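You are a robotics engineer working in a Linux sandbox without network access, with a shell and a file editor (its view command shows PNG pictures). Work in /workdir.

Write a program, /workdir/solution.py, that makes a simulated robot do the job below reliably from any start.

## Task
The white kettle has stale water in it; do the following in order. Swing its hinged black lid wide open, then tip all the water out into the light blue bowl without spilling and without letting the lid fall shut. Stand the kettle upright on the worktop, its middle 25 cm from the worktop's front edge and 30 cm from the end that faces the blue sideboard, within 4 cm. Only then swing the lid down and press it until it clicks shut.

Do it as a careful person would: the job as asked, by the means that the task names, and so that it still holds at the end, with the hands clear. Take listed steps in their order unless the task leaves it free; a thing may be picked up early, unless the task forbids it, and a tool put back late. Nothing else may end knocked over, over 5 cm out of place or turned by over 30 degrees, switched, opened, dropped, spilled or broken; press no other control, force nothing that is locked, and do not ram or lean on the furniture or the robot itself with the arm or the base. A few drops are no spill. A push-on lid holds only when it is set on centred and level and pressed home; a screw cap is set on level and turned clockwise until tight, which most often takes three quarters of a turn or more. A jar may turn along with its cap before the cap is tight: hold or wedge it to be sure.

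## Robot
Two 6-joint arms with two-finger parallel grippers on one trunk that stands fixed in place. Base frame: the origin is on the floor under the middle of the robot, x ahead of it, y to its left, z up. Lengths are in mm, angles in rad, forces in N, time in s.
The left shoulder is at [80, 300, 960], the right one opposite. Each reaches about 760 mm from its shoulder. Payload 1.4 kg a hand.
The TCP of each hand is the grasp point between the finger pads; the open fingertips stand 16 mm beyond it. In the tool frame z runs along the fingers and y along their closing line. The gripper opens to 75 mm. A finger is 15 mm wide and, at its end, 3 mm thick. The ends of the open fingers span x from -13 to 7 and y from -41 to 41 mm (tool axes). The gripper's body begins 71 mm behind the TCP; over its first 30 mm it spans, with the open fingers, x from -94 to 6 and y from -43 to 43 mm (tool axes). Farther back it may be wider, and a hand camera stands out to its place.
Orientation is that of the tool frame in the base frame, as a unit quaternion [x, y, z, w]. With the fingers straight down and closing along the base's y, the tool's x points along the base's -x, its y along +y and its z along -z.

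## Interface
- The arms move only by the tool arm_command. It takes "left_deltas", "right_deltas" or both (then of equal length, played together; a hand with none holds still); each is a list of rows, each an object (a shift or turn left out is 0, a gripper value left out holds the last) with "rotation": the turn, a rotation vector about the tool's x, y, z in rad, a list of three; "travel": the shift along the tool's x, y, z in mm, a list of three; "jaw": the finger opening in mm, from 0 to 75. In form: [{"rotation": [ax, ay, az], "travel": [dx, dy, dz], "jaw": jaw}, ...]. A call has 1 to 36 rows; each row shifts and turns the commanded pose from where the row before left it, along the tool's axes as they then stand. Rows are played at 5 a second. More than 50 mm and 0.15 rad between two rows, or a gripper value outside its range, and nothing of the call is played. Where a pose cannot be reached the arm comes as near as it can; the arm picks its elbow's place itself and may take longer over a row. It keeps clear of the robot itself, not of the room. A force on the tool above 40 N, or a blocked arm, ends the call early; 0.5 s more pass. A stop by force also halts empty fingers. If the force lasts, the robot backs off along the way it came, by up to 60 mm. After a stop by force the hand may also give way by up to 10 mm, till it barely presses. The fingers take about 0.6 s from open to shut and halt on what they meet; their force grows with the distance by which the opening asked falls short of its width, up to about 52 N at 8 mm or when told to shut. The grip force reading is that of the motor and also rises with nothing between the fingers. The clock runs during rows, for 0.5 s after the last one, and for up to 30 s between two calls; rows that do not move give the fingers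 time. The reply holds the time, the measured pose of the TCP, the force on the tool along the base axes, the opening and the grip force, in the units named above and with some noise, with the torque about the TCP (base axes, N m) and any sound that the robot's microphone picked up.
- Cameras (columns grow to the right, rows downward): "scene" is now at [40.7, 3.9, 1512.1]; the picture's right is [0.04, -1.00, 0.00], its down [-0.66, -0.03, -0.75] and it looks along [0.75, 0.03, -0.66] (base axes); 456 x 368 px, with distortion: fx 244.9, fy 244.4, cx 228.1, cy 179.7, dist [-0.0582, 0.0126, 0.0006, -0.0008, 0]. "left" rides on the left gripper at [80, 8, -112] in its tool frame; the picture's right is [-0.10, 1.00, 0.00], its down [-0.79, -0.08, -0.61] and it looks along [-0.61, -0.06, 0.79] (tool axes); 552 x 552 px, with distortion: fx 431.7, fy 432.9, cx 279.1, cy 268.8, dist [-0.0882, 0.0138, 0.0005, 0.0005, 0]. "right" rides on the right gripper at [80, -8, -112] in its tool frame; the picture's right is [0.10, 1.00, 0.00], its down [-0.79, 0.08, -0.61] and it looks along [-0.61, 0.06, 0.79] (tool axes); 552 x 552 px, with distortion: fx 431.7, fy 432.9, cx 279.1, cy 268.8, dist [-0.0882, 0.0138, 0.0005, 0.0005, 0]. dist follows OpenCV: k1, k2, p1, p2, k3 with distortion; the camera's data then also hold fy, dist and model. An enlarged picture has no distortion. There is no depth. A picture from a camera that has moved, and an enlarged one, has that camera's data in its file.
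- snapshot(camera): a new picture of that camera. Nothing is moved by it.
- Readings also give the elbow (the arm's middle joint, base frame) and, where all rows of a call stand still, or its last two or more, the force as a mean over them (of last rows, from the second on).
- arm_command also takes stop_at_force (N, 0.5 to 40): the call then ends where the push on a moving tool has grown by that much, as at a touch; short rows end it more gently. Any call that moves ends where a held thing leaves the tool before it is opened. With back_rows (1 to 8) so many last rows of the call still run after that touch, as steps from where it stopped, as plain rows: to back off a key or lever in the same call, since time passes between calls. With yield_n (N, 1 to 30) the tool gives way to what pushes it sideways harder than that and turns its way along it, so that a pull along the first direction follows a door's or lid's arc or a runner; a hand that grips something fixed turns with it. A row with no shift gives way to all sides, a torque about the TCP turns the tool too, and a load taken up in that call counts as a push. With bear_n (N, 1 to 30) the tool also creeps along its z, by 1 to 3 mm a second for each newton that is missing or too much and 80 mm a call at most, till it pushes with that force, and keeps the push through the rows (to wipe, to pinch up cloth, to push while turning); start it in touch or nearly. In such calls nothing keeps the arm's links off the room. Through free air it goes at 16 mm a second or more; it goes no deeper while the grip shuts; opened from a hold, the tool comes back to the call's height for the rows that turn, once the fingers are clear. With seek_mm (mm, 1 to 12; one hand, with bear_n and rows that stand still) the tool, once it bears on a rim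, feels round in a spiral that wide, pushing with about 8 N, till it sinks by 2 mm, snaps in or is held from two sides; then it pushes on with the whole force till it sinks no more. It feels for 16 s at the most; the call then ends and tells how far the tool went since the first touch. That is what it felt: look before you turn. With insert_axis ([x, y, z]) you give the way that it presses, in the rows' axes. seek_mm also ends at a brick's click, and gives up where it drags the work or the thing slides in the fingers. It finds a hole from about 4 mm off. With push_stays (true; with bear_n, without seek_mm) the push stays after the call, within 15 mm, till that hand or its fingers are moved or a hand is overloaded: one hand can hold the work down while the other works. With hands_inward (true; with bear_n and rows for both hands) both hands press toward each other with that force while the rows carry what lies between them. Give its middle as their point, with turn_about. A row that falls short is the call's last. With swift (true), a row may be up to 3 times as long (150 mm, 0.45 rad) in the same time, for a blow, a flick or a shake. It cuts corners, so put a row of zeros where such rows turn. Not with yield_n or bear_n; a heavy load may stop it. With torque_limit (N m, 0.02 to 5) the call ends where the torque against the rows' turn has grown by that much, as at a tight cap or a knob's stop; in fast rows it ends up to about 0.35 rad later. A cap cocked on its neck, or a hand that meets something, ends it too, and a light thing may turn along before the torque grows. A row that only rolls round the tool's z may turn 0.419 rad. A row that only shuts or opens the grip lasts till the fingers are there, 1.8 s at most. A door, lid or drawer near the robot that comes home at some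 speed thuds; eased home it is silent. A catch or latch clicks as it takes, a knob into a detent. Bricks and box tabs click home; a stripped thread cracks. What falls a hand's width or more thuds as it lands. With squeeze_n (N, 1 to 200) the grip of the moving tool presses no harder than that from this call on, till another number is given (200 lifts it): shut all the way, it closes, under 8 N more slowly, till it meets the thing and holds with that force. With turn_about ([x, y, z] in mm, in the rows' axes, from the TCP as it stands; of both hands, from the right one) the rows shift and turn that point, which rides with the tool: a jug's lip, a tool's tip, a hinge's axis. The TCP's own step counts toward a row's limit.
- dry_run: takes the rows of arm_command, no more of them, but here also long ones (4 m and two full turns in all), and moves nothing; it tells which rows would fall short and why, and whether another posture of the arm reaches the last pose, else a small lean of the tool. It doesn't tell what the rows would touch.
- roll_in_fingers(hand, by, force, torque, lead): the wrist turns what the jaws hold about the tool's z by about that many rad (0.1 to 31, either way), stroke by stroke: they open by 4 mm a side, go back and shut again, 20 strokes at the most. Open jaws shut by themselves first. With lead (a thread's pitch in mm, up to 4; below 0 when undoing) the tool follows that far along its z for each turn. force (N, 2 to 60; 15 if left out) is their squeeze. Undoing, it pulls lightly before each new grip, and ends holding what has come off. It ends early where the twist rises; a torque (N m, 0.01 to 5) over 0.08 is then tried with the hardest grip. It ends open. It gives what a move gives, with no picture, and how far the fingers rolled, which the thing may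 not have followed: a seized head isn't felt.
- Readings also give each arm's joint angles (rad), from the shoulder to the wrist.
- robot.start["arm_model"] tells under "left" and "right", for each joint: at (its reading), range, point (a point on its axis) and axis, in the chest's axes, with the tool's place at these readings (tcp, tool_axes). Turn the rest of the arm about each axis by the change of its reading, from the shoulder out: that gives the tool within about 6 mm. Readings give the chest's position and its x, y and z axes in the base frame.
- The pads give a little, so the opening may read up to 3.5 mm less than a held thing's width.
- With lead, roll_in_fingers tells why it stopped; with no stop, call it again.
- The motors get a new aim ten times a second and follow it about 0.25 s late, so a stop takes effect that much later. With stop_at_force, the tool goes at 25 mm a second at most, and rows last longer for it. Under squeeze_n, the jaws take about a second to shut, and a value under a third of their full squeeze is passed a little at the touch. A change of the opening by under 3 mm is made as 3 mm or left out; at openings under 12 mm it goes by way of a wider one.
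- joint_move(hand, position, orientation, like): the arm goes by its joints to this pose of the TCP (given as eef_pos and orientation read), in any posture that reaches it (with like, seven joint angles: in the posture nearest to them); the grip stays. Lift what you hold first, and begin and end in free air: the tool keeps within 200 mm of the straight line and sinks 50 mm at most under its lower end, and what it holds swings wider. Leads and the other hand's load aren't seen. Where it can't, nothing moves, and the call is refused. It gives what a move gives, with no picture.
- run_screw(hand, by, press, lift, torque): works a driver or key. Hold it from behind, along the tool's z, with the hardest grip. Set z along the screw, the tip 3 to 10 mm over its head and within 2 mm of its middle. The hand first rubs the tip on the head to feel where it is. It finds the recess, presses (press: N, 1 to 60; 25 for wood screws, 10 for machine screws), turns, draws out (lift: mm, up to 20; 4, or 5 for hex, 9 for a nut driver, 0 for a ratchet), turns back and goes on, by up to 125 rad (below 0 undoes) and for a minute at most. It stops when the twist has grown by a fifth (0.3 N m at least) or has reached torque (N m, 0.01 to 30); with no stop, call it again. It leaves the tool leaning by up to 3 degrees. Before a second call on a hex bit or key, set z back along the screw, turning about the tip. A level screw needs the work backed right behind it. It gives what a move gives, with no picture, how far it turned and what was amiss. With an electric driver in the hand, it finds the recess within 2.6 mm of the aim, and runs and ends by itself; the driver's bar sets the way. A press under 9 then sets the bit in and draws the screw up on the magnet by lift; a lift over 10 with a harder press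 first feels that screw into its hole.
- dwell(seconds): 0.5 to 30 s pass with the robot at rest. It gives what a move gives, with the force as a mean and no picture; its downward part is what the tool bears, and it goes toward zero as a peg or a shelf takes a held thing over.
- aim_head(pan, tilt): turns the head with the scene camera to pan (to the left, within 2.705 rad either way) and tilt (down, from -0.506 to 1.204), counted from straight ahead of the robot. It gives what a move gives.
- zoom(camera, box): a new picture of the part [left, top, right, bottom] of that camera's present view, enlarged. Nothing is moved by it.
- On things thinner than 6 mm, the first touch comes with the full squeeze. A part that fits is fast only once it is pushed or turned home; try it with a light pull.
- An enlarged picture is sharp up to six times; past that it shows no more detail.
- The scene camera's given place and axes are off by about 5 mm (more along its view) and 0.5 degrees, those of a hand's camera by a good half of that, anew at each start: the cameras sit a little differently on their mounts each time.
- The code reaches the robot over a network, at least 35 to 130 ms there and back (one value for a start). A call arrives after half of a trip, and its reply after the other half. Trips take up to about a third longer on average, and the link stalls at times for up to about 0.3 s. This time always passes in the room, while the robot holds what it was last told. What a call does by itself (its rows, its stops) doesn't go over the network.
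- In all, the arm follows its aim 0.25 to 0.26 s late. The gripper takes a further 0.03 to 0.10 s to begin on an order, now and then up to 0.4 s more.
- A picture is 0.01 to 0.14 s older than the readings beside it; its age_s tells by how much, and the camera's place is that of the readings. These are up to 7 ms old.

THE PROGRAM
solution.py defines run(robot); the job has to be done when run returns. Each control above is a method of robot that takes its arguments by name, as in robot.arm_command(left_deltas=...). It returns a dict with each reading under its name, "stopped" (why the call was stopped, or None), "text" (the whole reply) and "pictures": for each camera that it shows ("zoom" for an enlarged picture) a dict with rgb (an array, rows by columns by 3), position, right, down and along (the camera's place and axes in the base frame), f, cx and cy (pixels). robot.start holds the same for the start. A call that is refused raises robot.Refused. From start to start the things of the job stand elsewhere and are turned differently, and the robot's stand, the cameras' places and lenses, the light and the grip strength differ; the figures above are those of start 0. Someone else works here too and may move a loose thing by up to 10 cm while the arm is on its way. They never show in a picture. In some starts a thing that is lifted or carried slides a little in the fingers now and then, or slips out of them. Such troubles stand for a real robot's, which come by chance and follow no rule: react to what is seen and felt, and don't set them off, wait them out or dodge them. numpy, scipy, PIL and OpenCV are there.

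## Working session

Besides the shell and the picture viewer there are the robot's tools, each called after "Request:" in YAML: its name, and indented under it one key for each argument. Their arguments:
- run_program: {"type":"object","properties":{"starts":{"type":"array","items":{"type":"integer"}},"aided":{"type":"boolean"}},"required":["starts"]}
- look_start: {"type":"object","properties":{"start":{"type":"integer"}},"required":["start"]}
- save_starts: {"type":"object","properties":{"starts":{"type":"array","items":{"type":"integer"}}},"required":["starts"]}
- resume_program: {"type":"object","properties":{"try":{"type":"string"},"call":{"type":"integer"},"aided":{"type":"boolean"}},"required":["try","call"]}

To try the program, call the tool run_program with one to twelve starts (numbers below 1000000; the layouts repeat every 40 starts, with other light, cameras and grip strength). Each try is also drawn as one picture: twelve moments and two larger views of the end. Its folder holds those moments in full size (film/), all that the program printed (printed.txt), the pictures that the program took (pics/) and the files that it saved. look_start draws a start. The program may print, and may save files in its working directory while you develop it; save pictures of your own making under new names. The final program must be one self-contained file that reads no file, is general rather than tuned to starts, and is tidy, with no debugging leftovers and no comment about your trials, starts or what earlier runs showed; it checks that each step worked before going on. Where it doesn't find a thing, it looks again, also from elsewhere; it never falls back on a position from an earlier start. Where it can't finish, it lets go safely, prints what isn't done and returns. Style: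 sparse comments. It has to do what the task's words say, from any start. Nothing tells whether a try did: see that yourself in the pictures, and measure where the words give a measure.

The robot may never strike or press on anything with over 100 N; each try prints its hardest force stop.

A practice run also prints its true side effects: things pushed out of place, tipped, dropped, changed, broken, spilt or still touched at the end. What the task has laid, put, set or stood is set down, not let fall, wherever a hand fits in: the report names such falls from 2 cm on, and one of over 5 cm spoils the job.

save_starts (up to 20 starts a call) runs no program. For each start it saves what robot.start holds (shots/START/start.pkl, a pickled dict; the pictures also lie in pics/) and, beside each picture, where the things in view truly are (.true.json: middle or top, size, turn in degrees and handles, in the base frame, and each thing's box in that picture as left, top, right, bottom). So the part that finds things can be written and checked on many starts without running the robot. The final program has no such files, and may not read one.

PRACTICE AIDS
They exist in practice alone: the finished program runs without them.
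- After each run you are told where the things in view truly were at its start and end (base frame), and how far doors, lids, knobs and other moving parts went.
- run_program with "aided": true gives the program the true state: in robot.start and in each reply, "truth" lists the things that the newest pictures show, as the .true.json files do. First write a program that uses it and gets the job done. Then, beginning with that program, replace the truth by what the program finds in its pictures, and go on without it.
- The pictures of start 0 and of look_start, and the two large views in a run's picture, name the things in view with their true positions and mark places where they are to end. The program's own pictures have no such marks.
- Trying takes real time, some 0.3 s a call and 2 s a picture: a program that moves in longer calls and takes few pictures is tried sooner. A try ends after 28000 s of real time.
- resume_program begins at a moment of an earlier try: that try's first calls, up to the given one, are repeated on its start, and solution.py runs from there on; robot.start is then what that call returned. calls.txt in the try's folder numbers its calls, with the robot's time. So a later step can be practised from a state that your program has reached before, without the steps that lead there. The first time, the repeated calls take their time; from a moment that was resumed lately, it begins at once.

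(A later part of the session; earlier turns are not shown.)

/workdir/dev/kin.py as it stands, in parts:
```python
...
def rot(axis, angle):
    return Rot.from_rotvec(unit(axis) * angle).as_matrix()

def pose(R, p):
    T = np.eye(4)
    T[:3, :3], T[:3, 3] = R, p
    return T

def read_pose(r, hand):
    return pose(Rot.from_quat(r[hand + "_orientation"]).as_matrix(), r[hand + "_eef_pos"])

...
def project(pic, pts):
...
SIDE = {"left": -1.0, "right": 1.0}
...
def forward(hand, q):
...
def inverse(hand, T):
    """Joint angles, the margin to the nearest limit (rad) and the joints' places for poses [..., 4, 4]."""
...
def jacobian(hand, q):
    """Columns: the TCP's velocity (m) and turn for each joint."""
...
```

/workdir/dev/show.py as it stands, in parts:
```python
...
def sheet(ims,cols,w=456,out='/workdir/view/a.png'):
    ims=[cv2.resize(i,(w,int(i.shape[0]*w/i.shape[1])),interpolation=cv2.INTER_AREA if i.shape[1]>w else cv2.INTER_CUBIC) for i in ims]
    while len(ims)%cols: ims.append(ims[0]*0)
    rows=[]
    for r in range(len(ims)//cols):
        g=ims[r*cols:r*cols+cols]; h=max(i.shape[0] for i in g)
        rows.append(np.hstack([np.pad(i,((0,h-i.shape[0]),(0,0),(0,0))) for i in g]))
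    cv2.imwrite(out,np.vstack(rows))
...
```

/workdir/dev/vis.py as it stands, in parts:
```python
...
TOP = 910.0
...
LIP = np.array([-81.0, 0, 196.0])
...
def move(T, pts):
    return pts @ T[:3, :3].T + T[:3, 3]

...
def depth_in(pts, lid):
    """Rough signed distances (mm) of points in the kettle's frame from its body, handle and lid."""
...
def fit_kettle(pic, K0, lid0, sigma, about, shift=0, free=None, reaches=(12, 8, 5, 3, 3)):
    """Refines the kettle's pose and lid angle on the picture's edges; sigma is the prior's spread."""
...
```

```bash
cd /workdir; cat dev/vis.py dev/exp4.py dev/exp5.py dev/exp7.py
```

```text
import cv2
from scipy.ndimage import gaussian_filter1d, map_coordinates

TOP = 910.0
HINGE = np.array([58.0, 0, 199.0])
KNOB = np.array([-16.0, 0, 222.0])
LIP = np.array([-81.0, 0, 196.0])
SH = dict(rb=78.0, rt=61.5, zb=30.0, ring=15.3, lr=58.8, lz0=195.0, lz1=201.4, lz2=208.9, cut=-43.0,
          kr=11.2, kz=222.0, kh=5.0, ks=4.6, hr=11.3, hw=11.5, h0z=176.0, h1x=120.9, h1z=181.7, h2x=128.1, h2z=45.8, h3z=35.0, bend=42.0)

def smooth(points, step=1.0, blur=1.0):
    points = np.asarray(points, float)
    s = np.r_[0, np.cumsum(np.linalg.norm(np.diff(points, axis=0), axis=1))]
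    t = np.linspace(0, s[-1], int(s[-1] / step) + 2)
    dense = np.column_stack([np.interp(t, s, c) for c in points.T])
    return gaussian_filter1d(dense, blur / step, axis=0, mode="nearest")

def revolve(profile, centre=(0, 0, 0), n=49):
    a = np.linspace(0, 2 * np.pi, n)
    r, z = profile[:, :1], profile[:, 1:]
    return np.stack([r * np.cos(a), r * np.sin(a), z + 0 * a], -1) + centre

def tube(path, radius, wide, n=25):
    a = np.linspace(0, 2 * np.pi, n)[None, :, None]
    t = np.gradient(path, axis=0)
    t /= np.linalg.norm(t, axis=1, keepdims=True)
    across = np.array([0, 1.0, 0])
    return path[:, None] + radius * np.cos(a) * np.cross(across, t)[:, None] + wide * np.sin(a) * across

def surface(grid):
    n = np.cross(np.gradient(grid, axis=1), np.gradient(grid, axis=0))
    return grid, n / (np.linalg.norm(n, axis=-1, keepdims=True) + 1e-9)

def build(s):
    global PARTS, HANDLE, BODY
    BODY = np.array([[s['rb'], 0], [s['rb'], s['zb']], [s['rt'], 196]])
    h = smooth([[52, s['h0z']], [s['h1x'], s['h1z']], [s['h2x'], s['h2z']], [66, s['h3z']]], 1.0, s['bend'] / 2)
    h = h[np.linspace(0, len(h) - 1, 50).astype(int)]
    HANDLE = np.column_stack([h[:, 0], 0 * h[:, 0], h[:, 1]])
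    lr = s['lr']
    dome = [[lr * u, s['lz2'] - (s['lz2'] - s['lz1']) * u ** 2] for u in np.linspace(1, 0.01, 8)]
    lid = revolve(smooth([[lr - 6, s['lz0']], [lr, s['lz0']]] + dome, 1.5, 1.2), n=73)
    lid[..., 0] = np.maximum(lid[..., 0], s['cut'] + 0.02 * (lid[..., 0] - s['cut']))
    kr, kz, kh, ks = s['kr'], s['kz'], s['kh'], s['ks']
    knob = smooth([[ks, 207], [ks, kz - kh - 1], [kr, kz - kh * 0.5], [kr, kz + kh * 0.7], [0.1, kz + kh * 1.1]], 0.7, 1.5)
    ring = smooth([[s['rb'] - 5, 0], [s['rb'], 0], [s['rb'], s['ring']]], 1.5, 1.0)
    PARTS = {"handle": surface(tube(HANDLE, s['hr'], s['hw'])), "lid": surface(lid),
             "knob": surface(revolve(knob, (KNOB[0], 0, 0), 25)), "ring": surface(revolve(ring, n=73)),
             "body": surface(revolve(smooth([[s['rb'], s['ring']], [s['rb'], s['zb']], [s['rt'] + 2.5, 171]], 5, 8)))}
build(SH)

def move(T, pts):
    return pts @ T[:3, :3].T + T[:3, 3]

def swing(angle):
    R = rot([0, 1, 0], angle)
    return pose(R, HINGE - R @ HINGE)

def depth_in(pts, lid):
    """Rough signed distances (mm) of points in the kettle's frame from its body, handle and lid."""
    x, y, z = np.moveaxis(pts, -1, 0)
    body = np.maximum(np.hypot(x, y) - np.interp(z, BODY[:, 1], BODY[:, 0]), np.maximum(-z, z - 196))
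    path = HANDLE[::3]
    a, ab = path[:-1, ::2], np.diff(path[:, ::2], axis=0)
    d = pts[..., None, ::2] - a
    t = np.clip((d * ab).sum(-1) / (ab * ab).sum(-1), 0, 1)
    handle = np.hypot(np.linalg.norm(d - t[..., None] * ab, axis=-1).min(-1), y) - SH['hr']
    x, y, z = np.moveaxis(move(swing(-lid), pts), -1, 0)
    r = np.hypot(x, y)
    plate = np.max([r - SH['lr'], SH['cut'] - x, SH['lz0'] - z, z - SH['lz2'] + 5.5 * np.minimum(r / 59, 1) ** 2], axis=0)
    k = np.hypot(x - KNOB[0], y)
    knob = np.minimum(np.maximum(k - 11, abs(z - 222) - 4), np.maximum(k - 5, abs(z - 212) - 8))
    return body, handle, np.minimum(plate, knob)

def contour(part, eye):
    P, N = part
    f = (N * (P - eye)).sum(-1)
    pts, nrm = [], []
    for a, b in ((np.s_[:-1], np.s_[1:]), (np.s_[:, :-1], np.s_[:, 1:])):
        hit = f[a] * f[b] < 0
        w = (f[a][hit] / (f[a][hit] - f[b][hit]))[:, None]
        pts.append(P[a][hit] * (1 - w) + P[b][hit] * w)
        nrm.append(N[a][hit] * (1 - w) + N[b][hit] * w)
    pts, nrm = np.vstack(pts), np.vstack(nrm)
    keep = np.unique(np.round(pts / 3.0), axis=0, return_index=True)[1]
    return pts[keep], nrm[keep] / np.linalg.norm(nrm[keep], axis=1, keepdims=True)

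def outline(K, lid, eye):
    """Visible outline of the black parts in the kettle's frame: points, outward normals, part names."""
    eye = move(np.linalg.inv(K), eye)
    pts, nrm, names = [], [], []
    for name in ("handle", "lid", "knob", "ring"):
        S = swing(lid if name in ("lid", "knob") else 0)
        p, n = contour(PARTS[name], move(np.linalg.inv(S), eye))
        pts.append(move(S, p)); nrm.append(n @ S[:3, :3].T); names += [name] * len(p)
    a = np.linspace(0, 2 * np.pi, 73)[:-1]
    out = np.column_stack([np.cos(a), np.sin(a), 0 * a])
    seam = out * SH['rb'] + [0, 0, SH['ring']]
    front = (out * (eye - seam)).sum(1) > 0.3 * np.linalg.norm(eye - seam, axis=1)
    pts.append(seam[front]); nrm.append(np.tile([0, 0, 1.0], (front.sum(), 1))); names += ["seam"] * front.sum()
    pts, nrm, names = np.vstack(pts), np.vstack(nrm), np.array(names)
    ray = eye - pts
    ray /= np.linalg.norm(ray, axis=1, keepdims=True)
    steps = np.arange(-200, 200, 4.0)
    beside = (pts + 2.0 * nrm)[:, None] + ray[:, None] * steps[:, None]
    body, handle, plate = depth_in(beside, lid)
    hit = np.minimum(body, np.minimum(handle, plate)) < -0.3
    nearest = len(steps) - 1 - np.argmax(hit[:, ::-1], axis=1)
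    rows = np.arange(len(pts))
    on_white = (body[rows, nearest] < -0.3) & (steps[nearest] < 6)
    seen = ~hit.any(1) | on_white | (names == "seam") & (steps[nearest] < 6)
    seen &= depth_in(pts, lid)[0] > -1.5
    tangent = np.cross(nrm, np.where((names == "seam")[:, None], pts * [1, 1, 0], ray))
    return pts[seen], nrm[seen], tangent[seen] / np.linalg.norm(tangent[seen], axis=1, keepdims=True), names[seen]

def lightness(pic, blur=0.8):
    return np.log(cv2.GaussianBlur(pic["rgb"].max(2).astype(np.float32), (0, 0), blur) + 25)

def sample(image, uv):
    return map_coordinates(image, [uv[..., 1], uv[..., 0]], order=1, cval=np.nan)

def edge_frames(pic, K, pts, nrm, tangent):
    uv = project(pic, move(K, pts))
    t = project(pic, move(K, pts + tangent)) - uv
    n = np.column_stack([t[:, 1], -t[:, 0]]) / np.linalg.norm(t, axis=1, keepdims=True)
    return uv, n * np.sign(((project(pic, move(K, pts + nrm)) - uv) * n).sum(1))[:, None]

def find_edges(image, uv, n, reach):
    """Offset along n of the best dark-to-light edge at each point, and its strength."""
    s = np.arange(-reach - 2, reach + 2.1, 0.5)
    v = sample(image, uv[:, None] + n[:, None] * s[:, None])
    rise = np.nan_to_num(v[:, 6:] - v[:, :-6])
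    s = s[3:-3]
    best = np.clip(np.argmax(np.minimum(rise, 0.5 + 0.3 * rise) * (1 - 0.4 * (s / reach) ** 2), axis=1), 1, len(s) - 2)
    lin = np.exp(v); lin = np.nan_to_num(lin[:, 5:-1] - lin[:, 1:-5])
    rows = np.arange(len(uv))
    near = abs(np.arange(len(s)) - best[:, None]) <= 3
    peak = np.clip(np.argmax(np.where(near, lin, -1), axis=1), 1, len(s) - 2)
    a, b, c = lin[rows, peak - 1], lin[rows, peak], lin[rows, peak + 1]
    sub = np.clip(0.5 * (a - c) / np.minimum(a - 2 * b + c, -1e-6), -1, 1)
    return s[peak] + 0.5 * sub, rise[rows, best]

def nudge(K, x, about):
    R = Rot.from_rotvec(x[3:6]).as_matrix()
    return pose(R, about - R @ about + x[:3]) @ K

def fit_kettle(pic, K0, lid0, sigma, about, shift=0, free=None, reaches=(12, 8, 5, 3, 3)):
    """Refines the kettle's pose and lid angle on the picture's edges; sigma is the prior's spread."""
    image = lightness(pic)
    if free is not None:
        image[~free] = np.nan
    sigma = np.asarray(sigma, float)
    x = np.zeros(7)
    offset = np.zeros(2)
    for reach in reaches:
        K, lid = nudge(K0, x * sigma, about), lid0 + x[6] * sigma[6]
        pts, nrm, tangent, names = outline(K, lid, pic["position"])
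        uv, n = edge_frames(pic, K, pts, nrm, tangent)
        if shift:
            g = np.arange(-shift, shift + 1, 3.0)
            grid = np.stack(np.meshgrid(g, g), -1).reshape(-1, 1, 2)
            rise = sample(image, uv + grid + 4 * n) - sample(image, uv + grid - 4 * n)
            offset = grid[np.argmax(np.clip(np.nan_to_num(rise), -0.6, 0.6).sum(1)), 0]
        d, strength = find_edges(image, uv + offset, n, reach)
        target = uv + offset + n * d[:, None]
        weight = np.clip((strength - 0.12) / 0.3, 0, 1)
        hinged = np.isin(names, ("lid", "knob"))[:, None]

        def residual(y):
            p = np.where(hinged, move(swing((y[6] - x[6]) * sigma[6]), pts), pts)
            return ((project(pic, move(nudge(K0, y * sigma, about), p)) - target) * n).sum(1)

        y = x.copy()
        for i in range(6):
            r = residual(y)
            J = np.column_stack([(residual(y + e * 1e-3) - r) / 1e-3 for e in np.eye(7)])
            spread = reach / 4 + (np.linalg.norm(offset) + reach) / 4 ** i
            w = weight / (1 + (r / spread) ** 2) ** 2 / 9
            y -= np.linalg.solve(J.T @ (J * w[:, None]) + np.eye(7), J.T @ (w * r) + y)
        r = residual(y)
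        x, shift, offset = y, 0, np.zeros(2)
    inside = np.isfinite(sample(image, uv))
    good = (abs(r) < 2) & (weight > 0.3)
    info = {k: (int(good[names == k].sum()), int(inside[names == k].sum())) for k in set(names.tolist())}
    return nudge(K0, x * sigma, about), lid0 + x[6] * sigma[6], dict(names=names, n=n, weight=weight, parts=info, uv=uv, target=target, good=good, r=r, x=x * sigma, rms=np.sqrt(np.mean(r[good] ** 2)))
def run(robot):
    b=Bot(robot); K=b.K()
    b.ready('left'); h='left'
    R=aim(90,10); G=pose(R,KNOB-R@[0,0,5])
    K=align(b,h,K,G,jaw=45)
    b.play(h,line(b.T(h),K@G,8),tag='in'); settle(b,h,K@G)
    b.snap(h,'at')
    b.play(h,[b.T(h)],jaw=0,tag='shut',squeeze_n=25)
    b.snap(h,'shut'); tell(b)
    T0=b.T(h); G=np.linalg.inv(K)@T0
    for a0,a1 in ((0,3),(3,6),(6,10),(10,20),(20,50),(50,78),(78,84)):
        b.play(h,[K@swing(np.radians(a))@G for a in np.linspace(a0,a1,7)[1:]],tag=f'open{a1}')
        b.zoom(at(K,[0,0,160]),200,f'{a1}'); tell(b)
    b.play(h,[b.T(h)],jaw=40,tag='release')
    b.play(h,line(b.T(h),back(b.T(h),100)),tag='out')
    b.snap(h,'out')
    b.play(h,line(b.T(h),pose(aim(0,20),[370,300,1150])),tag='home')
    b.zoom(at(K,[0,0,160]),200); tell(b)
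    b.save()
def pour_pose(bowl,d_az,gamma,th,short=25,clear=22):
    d=np.array([np.cos(np.radians(d_az)),np.sin(np.radians(d_az)),0])
    R=rot(np.cross([0,0,1],d),np.radians(th))@rot([0,0,1],np.radians(d_az-gamma-180))
    a=np.linspace(0,2*np.pi,40); ring=np.c_[np.cos(a),np.sin(a),0*a]
    rim=np.r_[bowl[:2],992]+90*ring; foot=ring*80
    for z in np.arange(992+clear,1300,3.):
        K=pose(R,np.r_[bowl[:2],z]-d*short-R@LIP)
        if depth_in(move(np.linalg.inv(K),rim),0)[0].min()>clear and move(K,foot)[:,2].min()>TOP+clear: return K
def run(robot):
    b=Bot(robot); b.sc=robot.snapshot(camera='scene')['pictures']['scene']; b.note(robot.snapshot(camera='scene')); K=b.K()
    h='right'; b.ready(h)
    R=aim(90+30,12); G=pose(R,np.array([121.5,0,140])+R@[0,0,4])
    lid=np.radians(82)
    K=align(b,h,K,G,lid,jaw=55)
    b.play(h,line(b.T(h),K@G,8),tag='in')
    b.snap(h,'at')
    b.play(h,[b.T(h)],jaw=0,tag='shut',squeeze_n=200)
    b.snap(h,'shut'); tell(b)
    T0=b.T(h); G=np.linalg.inv(K)@T0
    U=T0.copy(); U[2,3]+=50
    b.play(h,line(T0,U,8),tag='lift'); b.snap(h,'lift'); b.zoom(at(K,[0,0,160]),220,'lift'); tell(b)
    U[2,3]+=70
    b.play(h,line(b.T(h),U,12),tag='lift2')
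    bowl=np.array(b.truth['bowl']['centre'])
    P=pour_pose(bowl,100,25,30); P[2,3]+=15
    b.play(h,line(b.T(h),P@G,15,0.05),tag='carry'); b.zoom(bowl+[0,0,100],260,'carry'); tell(b)
    for t0,t1 in ((30,55),(55,65),(65,75),(75,85),(85,95),(95,105),(105,112)):
        path=[pour_pose(bowl,100,25,t)@G for t in np.linspace(t0,t1,9)[1:]]
        print(inverse(h,path[-1])[:2])
        b.play(h,path,tag=f'tilt{t1}'); b.zoom(bowl+[0,0,100],260,f'{t1}'); tell(b)
    print(b.truth)
    b.save()
def run(robot):
    b=Bot(robot); h='right'
    b.r=robot.dwell(seconds=0.5)
    C=b.T(h); C0=C.copy()
    def step(tag,*legs,**kw):
        nonlocal C
        rows=[];P=C
        for d,roll,n in legs:
            A=P
            for i in range(1,n+1):
                Q=pose(A[:3,:3]@rot([0,0,1],roll*i/n),A[:3,3]+np.array(d)*i/n)
                D=np.linalg.inv(P)@Q;P=Q
                rows.append({"travel":D[:3,3].tolist(),"rotation":Rot.from_matrix(D[:3,:3]).as_rotvec().tolist()})
        C=P; M0=b.T(h)
        b.r=robot.arm_command(right_deltas=rows,**kw); M=b.T(h)
        print(tag,'mv',(M[:3,3]-M0[:3,3]).round(0),'e',(M[:3,3]-C[:3,3]).round(0),'F',b.r[h+'_force'],'BLOCKED' if b.r['stopped'] else '')
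        if b.r['stopped']: jm(HI)
    def jm(T):
        nonlocal C
        C=T; b.r=robot.joint_move(hand=h,position=T[:3,3].tolist(),orientation=Rot.from_matrix(T[:3,:3]).as_quat().tolist())
        print('  jm',(b.T(h)[:3,3]-C[:3,3]).round(0),b.r[h+'_force'],b.r['stopped'])
    HI=pose(rot([-0.5,0.87,0],-0.3)@C0[:3,:3],C0[:3,3]+[-60,-60,270])
    jm(HI)
    Z=lambda z,n=3:([0,0,z],0,n)
    step('d60u25',Z(-60,6),Z(25))
    step('d25u25',Z(-25),Z(25))
    step('d15u15',Z(-15),Z(15))
    step('side,u',([0,-40,-20],0,8),Z(20))
    step('roll,u',([0,0,-20],0.2,8),Z(20))
    step('roll,u',([0,0,-20],-0.2,8),Z(20))
    step('d30u10',Z(-30),Z(10))
    step('u40d5',Z(40),Z(-5))
    step('u40d20',Z(40),Z(-20))
    step('far',([0,-150,0],0,10))
    step('far',([0,150,0],0,10))
    lo=HI.copy(); lo[2,3]-=50
    jm(HI); jm(lo)
    step('still',Z(0))
    step('u2',Z(2))
    step('u10',Z(10))
```

```bash
cd /workdir; cat dev/show.py dev/dbg.py; ls runs/008_start21 runs/008_start21/pics; cat runs/008_start21/calls.txt | cut -c1-200 | tail -30; cat runs/008_start21/printed.txt | cut -c1-260
```

```text
import sys,pickle,cv2,numpy as np
exec(open('/workdir/dev/kin.py').read())
def sheet(ims,cols,w=456,out='/workdir/view/a.png'):
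    ims=[cv2.resize(i,(w,int(i.shape[0]*w/i.shape[1])),interpolation=cv2.INTER_AREA if i.shape[1]>w else cv2.INTER_CUBIC) for i in ims]
    while len(ims)%cols: ims.append(ims[0]*0)
    rows=[]
    for r in range(len(ims)//cols):
        g=ims[r*cols:r*cols+cols]; h=max(i.shape[0] for i in g)
        rows.append(np.hstack([np.pad(i,((0,h-i.shape[0]),(0,0),(0,0))) for i in g]))
    cv2.imwrite(out,np.vstack(rows))
if __name__=='__main__':
    log=pickle.load(open(sys.argv[1]+'/log.pkl','rb'))
    cols=int(sys.argv[2]); w=int(sys.argv[3])
    idx=[int(a) for a in sys.argv[4:]] or range(len(log))
    ims=[]
    for i in idx:
        e=log[i]; im=e['pic']['rgb'][:,:,::-1].copy(); im=(255*(im/255.)**0.8).astype(np.uint8)
        cv2.putText(im,f"{i} {e['tag']}",(5,20),0,0.6,(0,0,255),2); ims.append(im)
    sheet(ims,cols,w)
import pickle,time,sys
for f in ('kin','mot','vis'): exec(open(f'/workdir/dev/{f}.py').read())
sys.path.insert(0,'/workdir/dev')
from show import sheet
def trueK(tr):
    b=Bot.__new__(Bot); b.truth=tr if isinstance(tr,dict) else {t['name']:t for t in tr}; return b.K()
def draw(pic,K,lid,sc=2,col=(0,255,0),im=None):
    if im is None:
        im=cv2.resize((255*(pic['rgb'][:,:,::-1]/255.)**0.7).astype(np.uint8),None,fx=sc,fy=sc,interpolation=cv2.INTER_CUBIC)
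    pts=outline(K,lid,pic['position'])[0]
    pts=np.vstack([pts,contour(PARTS['body'],move(np.linalg.inv(K),pic['position']))[0],[LIP]])
    for u,v in project(pic,move(K,pts)):
        if abs(u)<2000 and abs(v)<2000: cv2.circle(im,(int(((u+.5)*sc-.5)*8),int(((v+.5)*sc-.5)*8)),8,col,-1,cv2.LINE_AA,3)
    return im
runs/008_start21:
calls.txt
film
film.png
pics
printed.txt
solution.py

runs/008_start21/pics:
036_scene.json
036_scene.png
037_scene.json
037_scene.png
041_right.json
041_right.png
043_right.json
043_right.png
045_right.json
045_right.png
048_right.json
048_right.png
050_right.json
050_right.png
051_zoom.json
051_zoom.png
055_zoom.json
055_zoom.png
17 19.7 s zoom
18 21.5 s arm_command
19 21.6 s zoom
20 23.6 s arm_command
21 23.6 s zoom
22 25.5 s arm_command
23 25.6 s zoom
24 27.4 s arm_command
25 27.5 s zoom
26 28.5 s arm_command
27 30.1 s arm_command
28 30.2 s snapshot
29 34.0 s arm_command
30 34.1 s snapshot
31 34.2 s snapshot
32 37.4 s arm_command
33 41.2 s arm_command
34 41.3 s snapshot
35 43.4 s arm_command
36 43.5 s snapshot
37 45.8 s arm_command
38 45.9 s snapshot
39 46.9 s arm_command
40 47.0 s snapshot
41 49.0 s arm_command
42 49.1 s snapshot
43 49.2 s zoom
44 51.8 s arm_command
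45 58.0 s arm_command
46 58.1 s zoom
ready t=37.4 right p=[ 369.6 -300.  1150.3] err=[-0.4  0.   0.3] rerr=[ 0.1  0.4 -0.1] F=[0.3, -0.3, 0.8] M=[0.05, 0.06, 0.0] w=75.0 g=0.1 
go t=41.2 right p=[ 412.3  -27.5 1075.5] err=[-0.1 -0.6  3.5] rerr=[-0.2 -0.3  0.4] F=[-0.6, -1.6, 1.6] M=[-0.12, 0.05, 0.06] w=75.0 g=0.0 
  fit [  2.398   0.079 -12.062] [-0.274  2.598 -0.863] {'ring': (0, 0), 'handle': (48, 55), 'seam': (0, 0), 'knob': (7, 10), 'lid': (33, 71)} 0.9
go t=43.4 right p=[ 469.7  -22.1 1039.7] err=[-2.7 -1.5 -5.1] rerr=[-0.3 -0.2 -0.4] F=[-4.6, -4.4, -1.3] M=[-0.03, -0.01, -0.05] w=54.9 g=0.1 
  fit [ 0.218 -1.778 -0.026] [ 0.355 -0.147 -0.208] {'ring': (0, 0), 'handle': (40, 61), 'seam': (0, 0), 'knob': (9, 14), 'lid': (20, 56)} 0.96
in t=45.8 right p=[ 521.1  -16.2 1032.4] err=[0.3 1.2 0. ] rerr=[ 0.1  0.4 -0. ] F=[-4.4, -3.9, -2.0] M=[-0.04, 0.03, -0.06] w=54.9 g=0.0 
shut t=46.9 right p=[ 521.8  -18.3 1033.7] err=[ 0.7 -2.1  1.3] rerr=[-1.4 -0.4  0. ] F=[-2.0, -1.4, 1.1] M=[-0.4, -0.05, -0.04] w=23.0 g=57.9 
  TRUTH lid 82.0 kettle [553.0, 70.0, 1009.0] -114.0 1 {}
lift t=49.0 right p=[ 516.5  -20.2 1041.1] err=[ -5.3  -1.9 -42.6] rerr=[-3.   5.5  0.6] F=[-6.2, -4.1, -8.9] M=[0.03, -0.4, -0.09] w=22.7 g=57.7 
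  TRUTH lid 81.8 kettle [547.0, 69.0, 1010.0] -113.0 1 {}
lift2 t=51.8 right p=[ 502.2  -35.4 1082.6] err=[-19.6 -17.1 -71.1] rerr=[-11.7  11.3   1.9] F=[-3.9, -3.5, -14.2] M=[-0.73, 0.39, 0.07] w=23.0 g=58.3 
carry t=58.0 right p=[ 467.  -441.6 1112. ] err=[-24.4 -12.6 -99. ] rerr=[20.  -2.1 -7. ] F=[-1.5, 1.4, -8.2] M=[-0.79, 0.44, -0.03] w=23.0 g=58.2 
  TRUTH lid 81.6 kettle [483.0, -366.0, 1065.0] -108.0 15 {}
(array([-0.235, -0.271,  1.954,  0.082,  1.296, -1.058]), np.float64(1.001264721585849))
Traceback (most recent call last):
  File "solution.py", line 362, in run
    b.play(h,path,tag=f'tilt{t1}'); b.zoom(bowl+[0,0,100],260,f'{t1}'); tell(b)
    ~~~~~~^^^^^^^^^^^^^^^^^^^^^^^^
  File "solution.py", line 111, in play
    s.r=s.robot.arm_command(**{h+'_deltas':rows[i:i+36]},**kw); s.note(s.r)
        ~~~~~~~~~~~~~~~~~~~^^^^^^^^^^^^^^^^^^^^^^^^^^^^^^^^^^^
Refused: row 1 steps farther than a row can; nothing moved
```

View /workdir/start0/pics/000_scene.png

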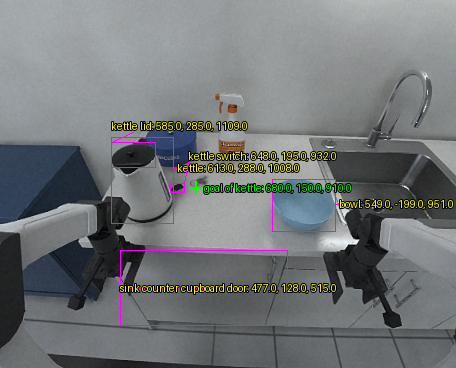

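```bash
cd /workdir; cat > dev/mot2.py <<'EOF'
import pickle, time
np.set_printoptions(precision=3, suppress=True, linewidth=200)
STIFF = np.array([57, 160, 65, 21, 20, 17.])
def aim(az, down, roll=0.0):
    return rot([0,0,1], np.radians(az)) @ rot([0,1,0], np.radians(90+down)) @ rot([0,0,1], np.radians(roll))
def blend(A,B,u):
    rv = Rot.from_matrix(A[:3,:3].T@B[:3,:3]).as_rotvec()
    return pose(A[:3,:3]@Rot.from_rotvec(rv*u).as_matrix(), A[:3,3]+(B[:3,3]-A[:3,3])*u)
def ease(n): 
    u=np.arange(1,n+1)/n
    return u*u*(3-2*u)
def gap(A,B): return np.linalg.norm(B[:3,3]-A[:3,3]), Rot.from_matrix(A[:3,:3].T@B[:3,:3]).magnitude()
def line(A, B, step=20, turn=0.1):
    d,a=gap(A,B); n=int(max(1,np.ceil(1.5*d/step),np.ceil(1.5*a/turn)))
    return [blend(A,B,u) for u in ease(n)]
def jline(hand, A, B, step=0.07):
    qa, qb = inverse(hand, A)[0], inverse(hand, B)[0]
    n = int(max(1, np.ceil(1.5*np.abs(qb-qa).max()/step)))
    return [forward(hand, qa+(qb-qa)*u) for u in ease(n)]
def at(K,p): return K[:3,:3]@np.asarray(p,float)+K[:3,3]
def back(T,d): return pose(T[:3,:3],T[:3,3]-d*T[:3,2])
def up(T,d): return pose(T[:3,:3],T[:3,3]+[0,0,d])
def sag(hand,q,com):
    T=forward(hand,q); F=np.array([0,0,-1.0])
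    return jacobian(hand,q).T@np.r_[F,np.cross(T[:3,:3]@com/1000,F)]/STIFF
class Bot:
    def __init__(s, robot):
        s.robot=robot; s.r=robot.start; s.log=[]; s.moves=[]; s.truth={t['name']:t for t in robot.start.get('truth',[])}
        s.C={h:s.T(h) for h in SIDE}; s.D=dict(s.C); s.w={h:0.0 for h in SIDE}; s.com=np.zeros(3); s.bias={h:np.zeros(6) for h in SIDE}
    def T(s,h): return read_pose(s.r,h)
    def q(s,h): return np.delete(s.r[h+'_joint angles'],2)
    def note(s,r):
        for t in r.get('truth',[]): s.truth[t['name']]=t
    def cmd(s,h,D,w,bias):
        q=inverse(h,D)[0]
        return forward(h,q-(w*sag(h,q,s.com) if w else 0)+bias)
    def play(s,h,path,jaw=None,tag='',w=None,bias=None,ramp=0,**kw):
        n=len(path); w=s.w[h] if w is None else w; bias=s.bias[h] if bias is None else bias
        cs=[s.cmd(h,D,s.w[h]+(w-s.w[h])*u,s.bias[h]+(bias-s.bias[h])*u) for D,u in zip(path,ease(n))]
        if ramp:
            m=min(n,6)
            cs=[up(c,-ramp*np.clip((i+1-(n-m))/m,0,1)) for i,c in enumerate(cs)]+[up(cs[-1],-ramp*(1-u)) for u in (0.3,0.7,1)]
        s.w[h]=w; s.bias[h]=bias; s.D[h]=path[-1]
        P=s.C[h]; rows=[]
        for Q0 in cs:
            d,a=gap(P,Q0); k=int(max(np.ceil(d/48),np.ceil(a/0.145),1)); P0=P
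            for j in range(1,k+1):
                Q=blend(P0,Q0,j/k)
                X=np.linalg.inv(P)@Q; P=Q
                row={"travel":X[:3,3].tolist(),"rotation":Rot.from_matrix(X[:3,:3]).as_rotvec().tolist()}
                if jaw is not None: row['jaw']=jaw
                rows.append(row)
        s.C[h]=P
        if len(rows)>36: print('  (split)',len(rows))
        for i in range(0,len(rows),36):
            s.r=s.robot.arm_command(**{h+'_deltas':rows[i:i+36]},**kw); s.note(s.r)
            if s.r['stopped']: s.C[h]=s.T(h); break
        s.report(h,tag)
        return s.r
    def report(s,h,tag):
        M=s.T(h); P=s.D[h]; qc=inverse(h,s.C[h])[0]
        s.moves.append(dict(tag=tag,h=h,C=s.C[h],D=P,M=M,q=s.q(h),qc=qc,com=s.com.copy(),w=s.w[h],F=s.r[h+'_force'],Mo=s.r[h+'_moment'],truth=dict(s.truth)))
        extra=[l for l in s.r['text'].split('\n') if not l.startswith(('left_','right_','chest','head','clock','left joints','right joints'))]
        print(f"{tag} t={s.r['clock']} {h[0]} p={M[:3,3].round(0)} err={(M[:3,3]-P[:3,3]).round(1)} rerr={np.degrees(Rot.from_matrix(M[:3,:3]@P[:3,:3].T).as_rotvec()).round(1)} dq={s.q(h)-qc} F={s.r[h+'_force']} w={s.r[h+'_gripper_width']}", s.r['stopped'] or '', *extra)
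    def jm(s,h,T):
        s.r=s.robot.joint_move(hand=h,position=T[:3,3].tolist(),orientation=Rot.from_matrix(T[:3,:3]).as_quat().tolist()); s.C[h]=s.D[h]=T
        s.report(h,'jm')
    def snap(s,cam,tag=''):
        r=s.robot.snapshot(camera=cam); s.note(r); s.log.append(dict(tag=tag,cam=cam,pic=r['pictures'][cam],r={k:v for k,v in s.r.items() if k!='pictures'},truth=dict(s.truth)))
        if cam=='scene': s.sc=r['pictures'][cam]
        return r['pictures'][cam]
    def zoom(s,c,w,tag=''):
        sc=s.robot.start['pictures']['scene'] if not hasattr(s,'sc') else s.sc
        cx,cy=project(sc,c)[0]; h=sc['f']*w/np.linalg.norm(np.array(c)-sc['position'])
        r=s.robot.zoom(camera="scene", box=[max(0,cx-h*1.24),max(0,cy-h),min(455,cx+h*1.24),min(367,cy+h)]); s.note(r)
        s.log.append(dict(tag=tag,cam='zoom',pic=r['pictures']['zoom'],r={k:v for k,v in s.r.items() if k!='pictures'},truth=dict(s.truth))); return r['pictures']['zoom']
    def save(s): pickle.dump(s.log,open('log.pkl','wb')); pickle.dump(s.moves,open('moves.pkl','wb'))
    def K(s):
        tr=s.truth; l=np.array(tr['kettle lid']['pivot']); k=np.array(tr['kettle']['centre'])
        R=rot([0,0,1],np.radians(tr['kettle']['yaw'])); c=(k-28*R[:,0]+l-58*R[:,0])/2; c[2]=910
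        return pose(R,c)
    def ready(s,h):
        sg=-SIDE[h]
        A=s.T(h); B=pose(aim(0,60),[300,300*sg,1050]); C=pose(aim(0,20),[370,300*sg,1150])
        s.play(h,line(A,B,45,.14)+line(B,C,45,.14),tag='ready')
def align(b,h,K,G,lid=0.0,stand=(110,50),jaw=75):
    for i,d in enumerate(stand):
        P=back(K@G,d)
        b.play(h,jline(h,b.D[h],P) if i==0 else line(b.D[h],P,15),jaw=jaw if i else 75,tag='go')
        pic=b.snap(h,f'{h}{d}')
        K,_,info=fit_kettle(pic,K,lid,[8,8,8,.05,.05,.05,1e-4] if i==0 else [4,4,4,.02,.02,.02,1e-4],b.T(h)[:3,3],shift=45 if i==0 else 12)
        print('  fit',info['x'][:3],np.degrees(info['x'][3:6]),info['parts'],round(info['rms'],2))
    return K
def tell(b):
    t=b.truth; print('  TRUTH lid',t['kettle lid']['now'],'kettle',t['kettle']['centre'],t['kettle']['yaw'],t['kettle']['tilt'], {k:v for k,v in t['kettle'].items() if k not in('name','centre','size','yaw','tilt','foot_top_z','handles')}, [k for k in t if 'water' in k])
EOF
cat > dev/exp8.py <<'EOF'
def pour_pose(bowl,d_az,gamma,th,short=25,clear=35):
    d=np.array([np.cos(np.radians(d_az)),np.sin(np.radians(d_az)),0])
    R=rot(np.cross([0,0,1],d),np.radians(th))@rot([0,0,1],np.radians(d_az-gamma-180))
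    a=np.linspace(0,2*np.pi,40); ring=np.c_[np.cos(a),np.sin(a),0*a]
    rim=np.r_[bowl[:2],992]+90*ring; foot=ring*80
    for z in np.arange(992+clear,1300,1.):
        K=pose(R,np.r_[bowl[:2],z]-d*short-R@LIP)
        if depth_in(move(np.linalg.inv(K),rim),0)[0].min()>clear and move(K,foot)[:,2].min()>TOP+clear: return K
def run(robot):
    b=Bot(robot); b.snap('scene'); K=b.K(); h='right'
    G=pose(aim(120,12),np.array([121.5,0,140])+aim(120,12)@[0,0,4])
    T0=b.T(h); b.com=move(np.linalg.inv(G),np.array([8,0,70.]))
    K=T0@np.linalg.inv(G); print(K)
    K=pose(rot([0,0,1],np.arctan2(K[1,0],K[0,0])),K[:3,3]); G=np.linalg.inv(K)@T0
    b.play(h,line(T0,up(T0,40),5),w=10.5,tag='lift'); b.zoom(at(K,[0,0,160]),220,'lift'); tell(b)
    b.play(h,line(b.D[h],up(T0,130),12),tag='lift2'); b.zoom(at(K,[0,0,260]),220,'lift'); tell(b)
    bowl=np.array(b.truth['bowl']['centre'])
    P=pour_pose(bowl,100,25,20); P[2,3]=max(P[2,3],1050)
    b.play(h,line(b.D[h],P@G,25,0.06),tag='carry',ramp=15); b.zoom(bowl+[0,0,130],260,'carry'); tell(b)
    for t0,t1 in ((20,40),(40,55),(55,65),(65,75),(75,85),(85,95),(95,105),(105,112)):
        path=[pour_pose(bowl,100,25,t0+(t1-t0)*u)@G for u in ease(12)]
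        if t0==20: path=line(b.D[h],path[-1],12,.05)
        b.play(h,path,tag=f'tilt{t1}',ramp=15,bias=b.bias[h]+0.6*(inverse(h,b.D[h])[0]-b.q(h))); b.zoom(bowl+[0,0,130],260,f'{t1}'); tell(b)
        if b.r['stopped']: break
    print(b.truth)
    b.save()
EOF
cat dev/kin.py dev/vis.py dev/mot2.py dev/exp8.py > solution.py
```

```text
(no output)
```

Request:
resume_program:
  try: "runs/008_start21"
  call: 40
  aided: true

```text
start 21: the program ran to its end; ended at 89 s after 23 calls; force stops 0; side effects: kettle tipped; kettle is still touched; picture: runs/013_start21/film.png
truly, at the start (base frame, mm): kettle lid middle [564.0, 103.0, 1109.0], turned to -0.0 degrees (shut 0.0, open 82.0); kettle middle [554.0, 76.0, 1008.0], turned -110.0 degrees; bowl middle [534.0, -206.0, 951.0], turned 83.0 degrees; kettle switch middle [455.0, 87.0, 932.0], turned to -0.0 degrees (shut 0.0, open 14.0)
truly, at the end (base frame, mm): kettle lid middle [445.0, -130.0, 1134.0], turned to 81.0 degrees (shut 0.0, open 82.0); kettle middle [476.0, -285.0, 1156.0], turned 135.0 degrees; bowl middle [534.0, -206.0, 951.0], turned 83.0 degrees; left sink counter worktop top [738.0, 23.0, 910.0], turned -90.0 degrees; kettle switch middle [390.0, -373.0, 1182.0], turned to -0.0 degrees (shut 0.0, open 14.0)
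truly, parts that move: kettle lid turns from 0 (shut) to 82 (open) degrees: -0 at the start, -0 to 82 on the way, 81 at the end; kettle switch turns from 0 (shut) to 14 (open) degrees: -0 at the start, -0 to -0 on the way, -0 at the end; spray bottle trigger turns from 0 (shut) to 20 (open) degrees: -0 at the start, -0 to -0 on the way, -0 at the end
]
tilt95 t=82.5 r p=[ 468. -283. 1220.] err=[-2.3 -2.9  9.2] rerr=[ 0.9 -1.7 -0.5] dq=[-0.031  0.045  0.102  0.193 -0.034  0.145] F=[-0.5, -0.3, -11.5] w=22.7 
  TRUTH lid 80.9 kettle [497.0, -319.0, 1146.0] 174.0 92 {} []
tilt105 t=86.3 r p=[ 459. -253. 1233.] err=[-5.6 -4.7 18.7] rerr=[ 1.3 -3.7 -1.2] dq=[-0.027  0.035  0.092  0.135 -0.006  0.143] F=[-3.1, -1.5, -12.5] w=22.7 
  TRUTH lid 81.0 kettle [490.0, -303.0, 1169.0] 157.0 101 {} []
tilt112 t=89.0 r p=[ 458. -234. 1227.] err=[-2.5 -8.4 12.9] rerr=[ 3.3 -1.6 -0.3] dq=[-0.044  0.02   0.066  0.163 -0.02   0.196] F=[0.7, -0.3, -6.6] w=23.0  right hand out of reach, approached as far as the arm can: row 10 (row 10: joint 6 at its end (1 is at the shoulder); short by 6.0 mm and 0.035 rad)
  TRUTH lid 81.0 kettle [476.0, -285.0, 1156.0] 135.0 105 {} []
{'kettle lid': {'name': 'kettle lid', 'centre': [445.0, -130.0, 1134.0], 'handles': [[436.0, -107.0, 1148.0]], 'moves': 'turns', 'axis': [0.96, 0.22, 0.17], 'pivot': [452.0, -183.0, 1158.0], 'now': 81.0, 'shut_open': [0.0, 82.0]}, 'kettle': {'name': 'kettle', 'centre': [476.0, -285.0, 1156.0], 'size': [219.0, 156.0, 196.0], 'yaw': 135.0, 'tilt': 105, 'foot_top_z': [1013.0, 1300.0], 'handles': [[452.0, -250.0, 1241.0]]}, 'bowl': {'name': 'bowl', 'centre': [534.0, -206.0, 951.0], 'size': [180.0, 175.0, 82.0], 'yaw': 83.0, 'tilt': 0, 'foot_top_z': [910.0, 992.0]}, 'kettle switch': {'name': 'kettle switch', 'centre': [390.0, -373.0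, 1182.0], 'handles': [[385.0, -370.0, 1183.0]], 'moves': 'turns', 'axis': [0.29, 0.3, 0.91], 'pivot': [427.0, -370.0, 1170.0], 'now': -0.0, 'shut_open': [0.0, 14.0]}, 'spray bottle trigger': {'name': 'spray bottle trigger', 'centre': [908.0, -94.0, 1135.0], 'handles': [[908.0, -87.0, 1130.0]], 'moves': 'turns', 'axis': [-1.0, 0.0, 0.0], 'pivot': [908.0, -98.0, 1158.0], 'now': -0.0, 'shut_open': [0.0, 20.0]}, 'spray bottle': {'name': 'spray bottle', 'centre': [908.0, -130.0, 1045.0], 'size': [111.0, 58.0, 270.0], 'yaw': -90.0, 'tilt': 0, 'foot_top_z': [910.0, 1180.0]}, 'lid': {'name': 'lid', 'centre': [878.0, 210.0, 998.0], 'size': [202.0, 202.0, 34.0], 'yaw': -90.0, 'tilt': 0, 'foot_top_z': [981.0, 1015.0], 'handles': [[878.0, 210.0, 1010.0]]}, 'biscuit tin': {'name': 'biscuit tin', 'centre': [878.0, 210.0, 952.0], 'size': [196.0, 196.0, 85.0], 'yaw': -90.0, 'tilt': 0, 'foot_top_z': [910.0, 995.0]}, 'left sink counter worktop': {'name': 'left sink counter worktop', 'top': [738.0, 23.0, 910.0], 'size': [747.0, 596.0], 'yaw': -90.0}}
```

```bash
cd /workdir; cat runs/013_start21/printed.txt | cut -c1-260 | head -40; python3 dev/show.py runs/013_start21 4 456 1 2 3 4 5 6 7 8 9 10 11
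```

```text
[[ -0.41    0.911   0.044 561.759]
 [ -0.911  -0.411   0.022  88.636]
 [  0.038  -0.031   0.999 890.511]
 [  0.      0.      0.      1.   ]]
lift t=50.1 r p=[ 520.  -20. 1050.] err=[ -2.1  -1.5 -24.2] rerr=[-2.1  4.2  0.3] dq=[-0.006  0.067  0.079  0.212 -0.024 -0.04 ] F=[-3.6, -2.9, -13.2] w=23.0 
  TRUTH lid 81.8 kettle [548.0, 68.0, 1014.0] -113.0 4 {} []
lift2 t=53.3 r p=[ 516.  -25. 1134.] err=[ -5.7  -6.4 -30.4] rerr=[-3.2  5.8  0.6] dq=[-0.01   0.053  0.097  0.245 -0.033 -0.042] F=[-6.7, -4.8, -16.0] w=23.0 
  TRUTH lid 81.7 kettle [534.0, 64.0, 1091.0] -111.0 13 {} []
carry t=59.7 r p=[ 496. -436. 1200.] err=[ -1.   -7.5 -33.8] rerr=[ 2.4  4.4 -1.6] dq=[-0.012  0.033  0.138  0.102  0.04  -0.022] F=[-7.6, 4.1, -20.6] w=23.0 
  TRUTH lid 81.5 kettle [508.0, -367.0, 1142.0] -105.0 21 {} []
tilt40 t=63.5 r p=[ 495. -415. 1180.] err=[  0.9  -2.4 -19.9] rerr=[ 2.6  3.3 -0. ] dq=[-0.021  0.059  0.124  0.163 -0.     0.023] F=[-5.2, 0.1, -19.3] w=23.0 
  TRUTH lid 81.2 kettle [508.0, -371.0, 1102.0] -108.0 38 {} []
tilt55 t=67.4 r p=[ 488. -387. 1182.] err=[ -1.7   0.7 -10.4] rerr=[2.1 2.3 0.2] dq=[-0.024  0.054  0.123  0.202 -0.02   0.065] F=[-3.8, 2.2, -18.1] w=23.0 
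  TRUTH lid 81.0 kettle [504.0, -363.0, 1096.0] -115.0 53 {} []
tilt65 t=71.2 r p=[ 486. -366. 1190.] err=[ 0.1 -0.1 -6.1] rerr=[1.5 1.5 0.1] dq=[-0.026  0.06   0.117  0.219 -0.03   0.088] F=[-5.0, 0.2, -16.2] w=22.7 
  TRUTH lid 80.9 kettle [506.0, -356.0, 1103.0] -125.0 63 {} []
tilt75 t=75.0 r p=[ 481. -340. 1196.] err=[ 0.2  0.2 -4.3] rerr=[1.3 0.9 0.3] dq=[-0.029  0.059  0.116  0.221 -0.041  0.115] F=[-2.5, 0.0, -15.2] w=22.7 
  TRUTH lid 80.9 kettle [504.0, -346.0, 1110.0] -140.0 73 {} []
tilt85 t=78.8 r p=[ 475. -310. 1202.] err=[-0.6  0.7 -0.3] rerr=[0.8 0.3 0.1] dq=[-0.027  0.055  0.111  0.22  -0.04   0.132] F=[-1.8, -0.2, -13.8] w=22.7 
  TRUTH lid 80.9 kettle [501.0, -332.0, 1119.0] -163.0 83 {} []
tilt95 t=82.5 r p=[ 468. -283. 1220.] err=[-2.3 -2.9  9.2] rerr=[ 0.9 -1.7 -0.5] dq=[-0.031  0.045  0.102  0.193 -0.034  0.145] F=[-0.5, -0.3, -11.5] w=22.7 
  TRUTH lid 80.9 kettle [497.0, -319.0, 1146.0] 174.0 92 {} []
tilt105 t=86.3 r p=[ 459. -253. 1233.] err=[-5.6 -4.7 18.7] rerr=[ 1.3 -3.7 -1.2] dq=[-0.027  0.035  0.092  0.135 -0.006  0.143] F=[-3.1, -1.5, -12.5] w=22.7 
  TRUTH lid 81.0 kettle [490.0, -303.0, 1169.0] 157.0 101 {} []
tilt112 t=89.0 r p=[ 458. -234. 1227.] err=[-2.5 -8.4 12.9] rerr=[ 3.3 -1.6 -0.3] dq=[-0.044  0.02   0.066  0.163 -0.02   0.196] F=[0.7, -0.3, -6.6] w=23.0  right hand out of reach, approached as far as the arm can: row 10 (row 10: joint 6 at its end (1 is at 
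  TRUTH lid 81.0 kettle [476.0, -285.0, 1156.0] 135.0 105 {} []
{'kettle lid': {'name': 'kettle lid', 'centre': [445.0, -130.0, 1134.0], 'handles': [[436.0, -107.0, 1148.0]], 'moves': 'turns', 'axis': [0.96, 0.22, 0.17], 'pivot': [452.0, -183.0, 1158.0], 'now': 81.0, 'shut_open': [0.0, 82.0]}, 'kettle': {'name': 'kettle', 
```

View /workdir/view/a.png

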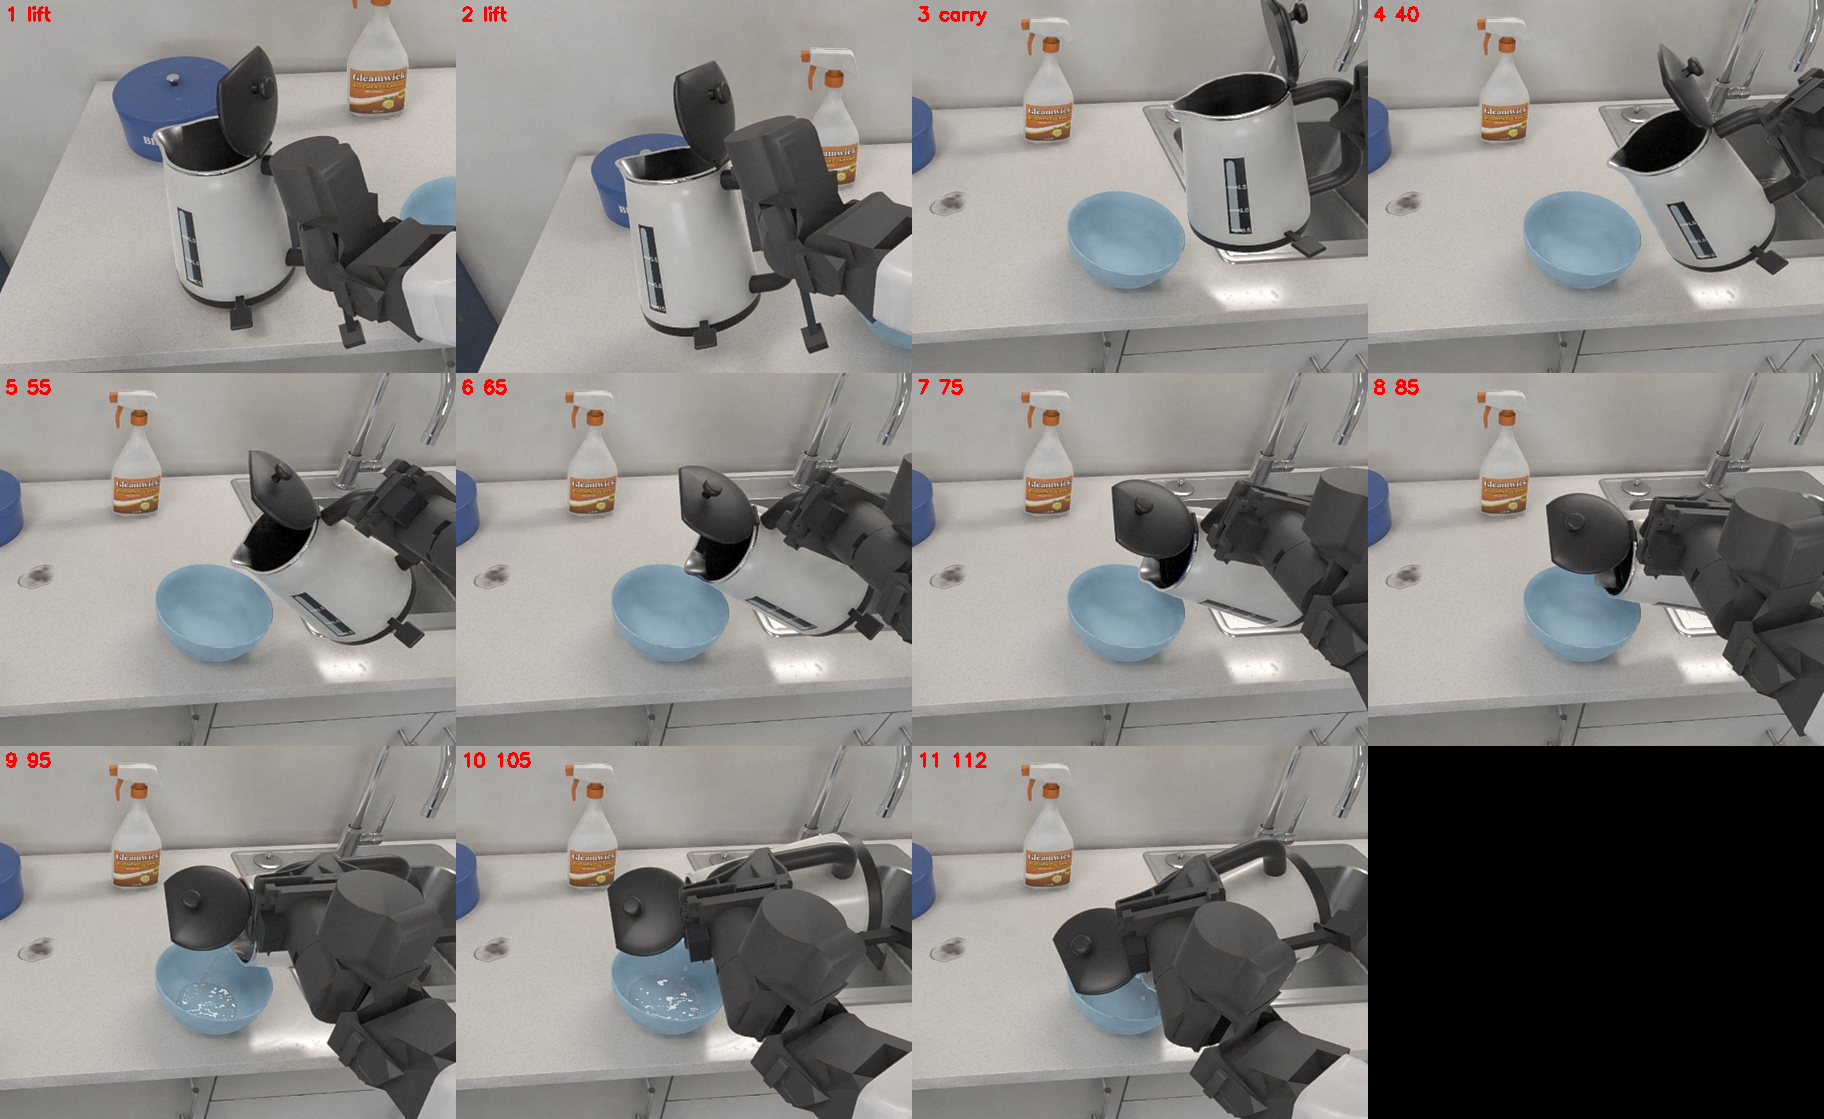

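```bash
cd /workdir; python3 - <<'EOF'
exec(open('dev/dbg.py').read())
log=pickle.load(open('runs/013_start21/log.pkl','rb'))
ims=[l['pic']['rgb'][140:340,110:330,::-1] for l in log[7:12]]
sheet(ims,3,600)
EOF
```

```text
(no output)
```

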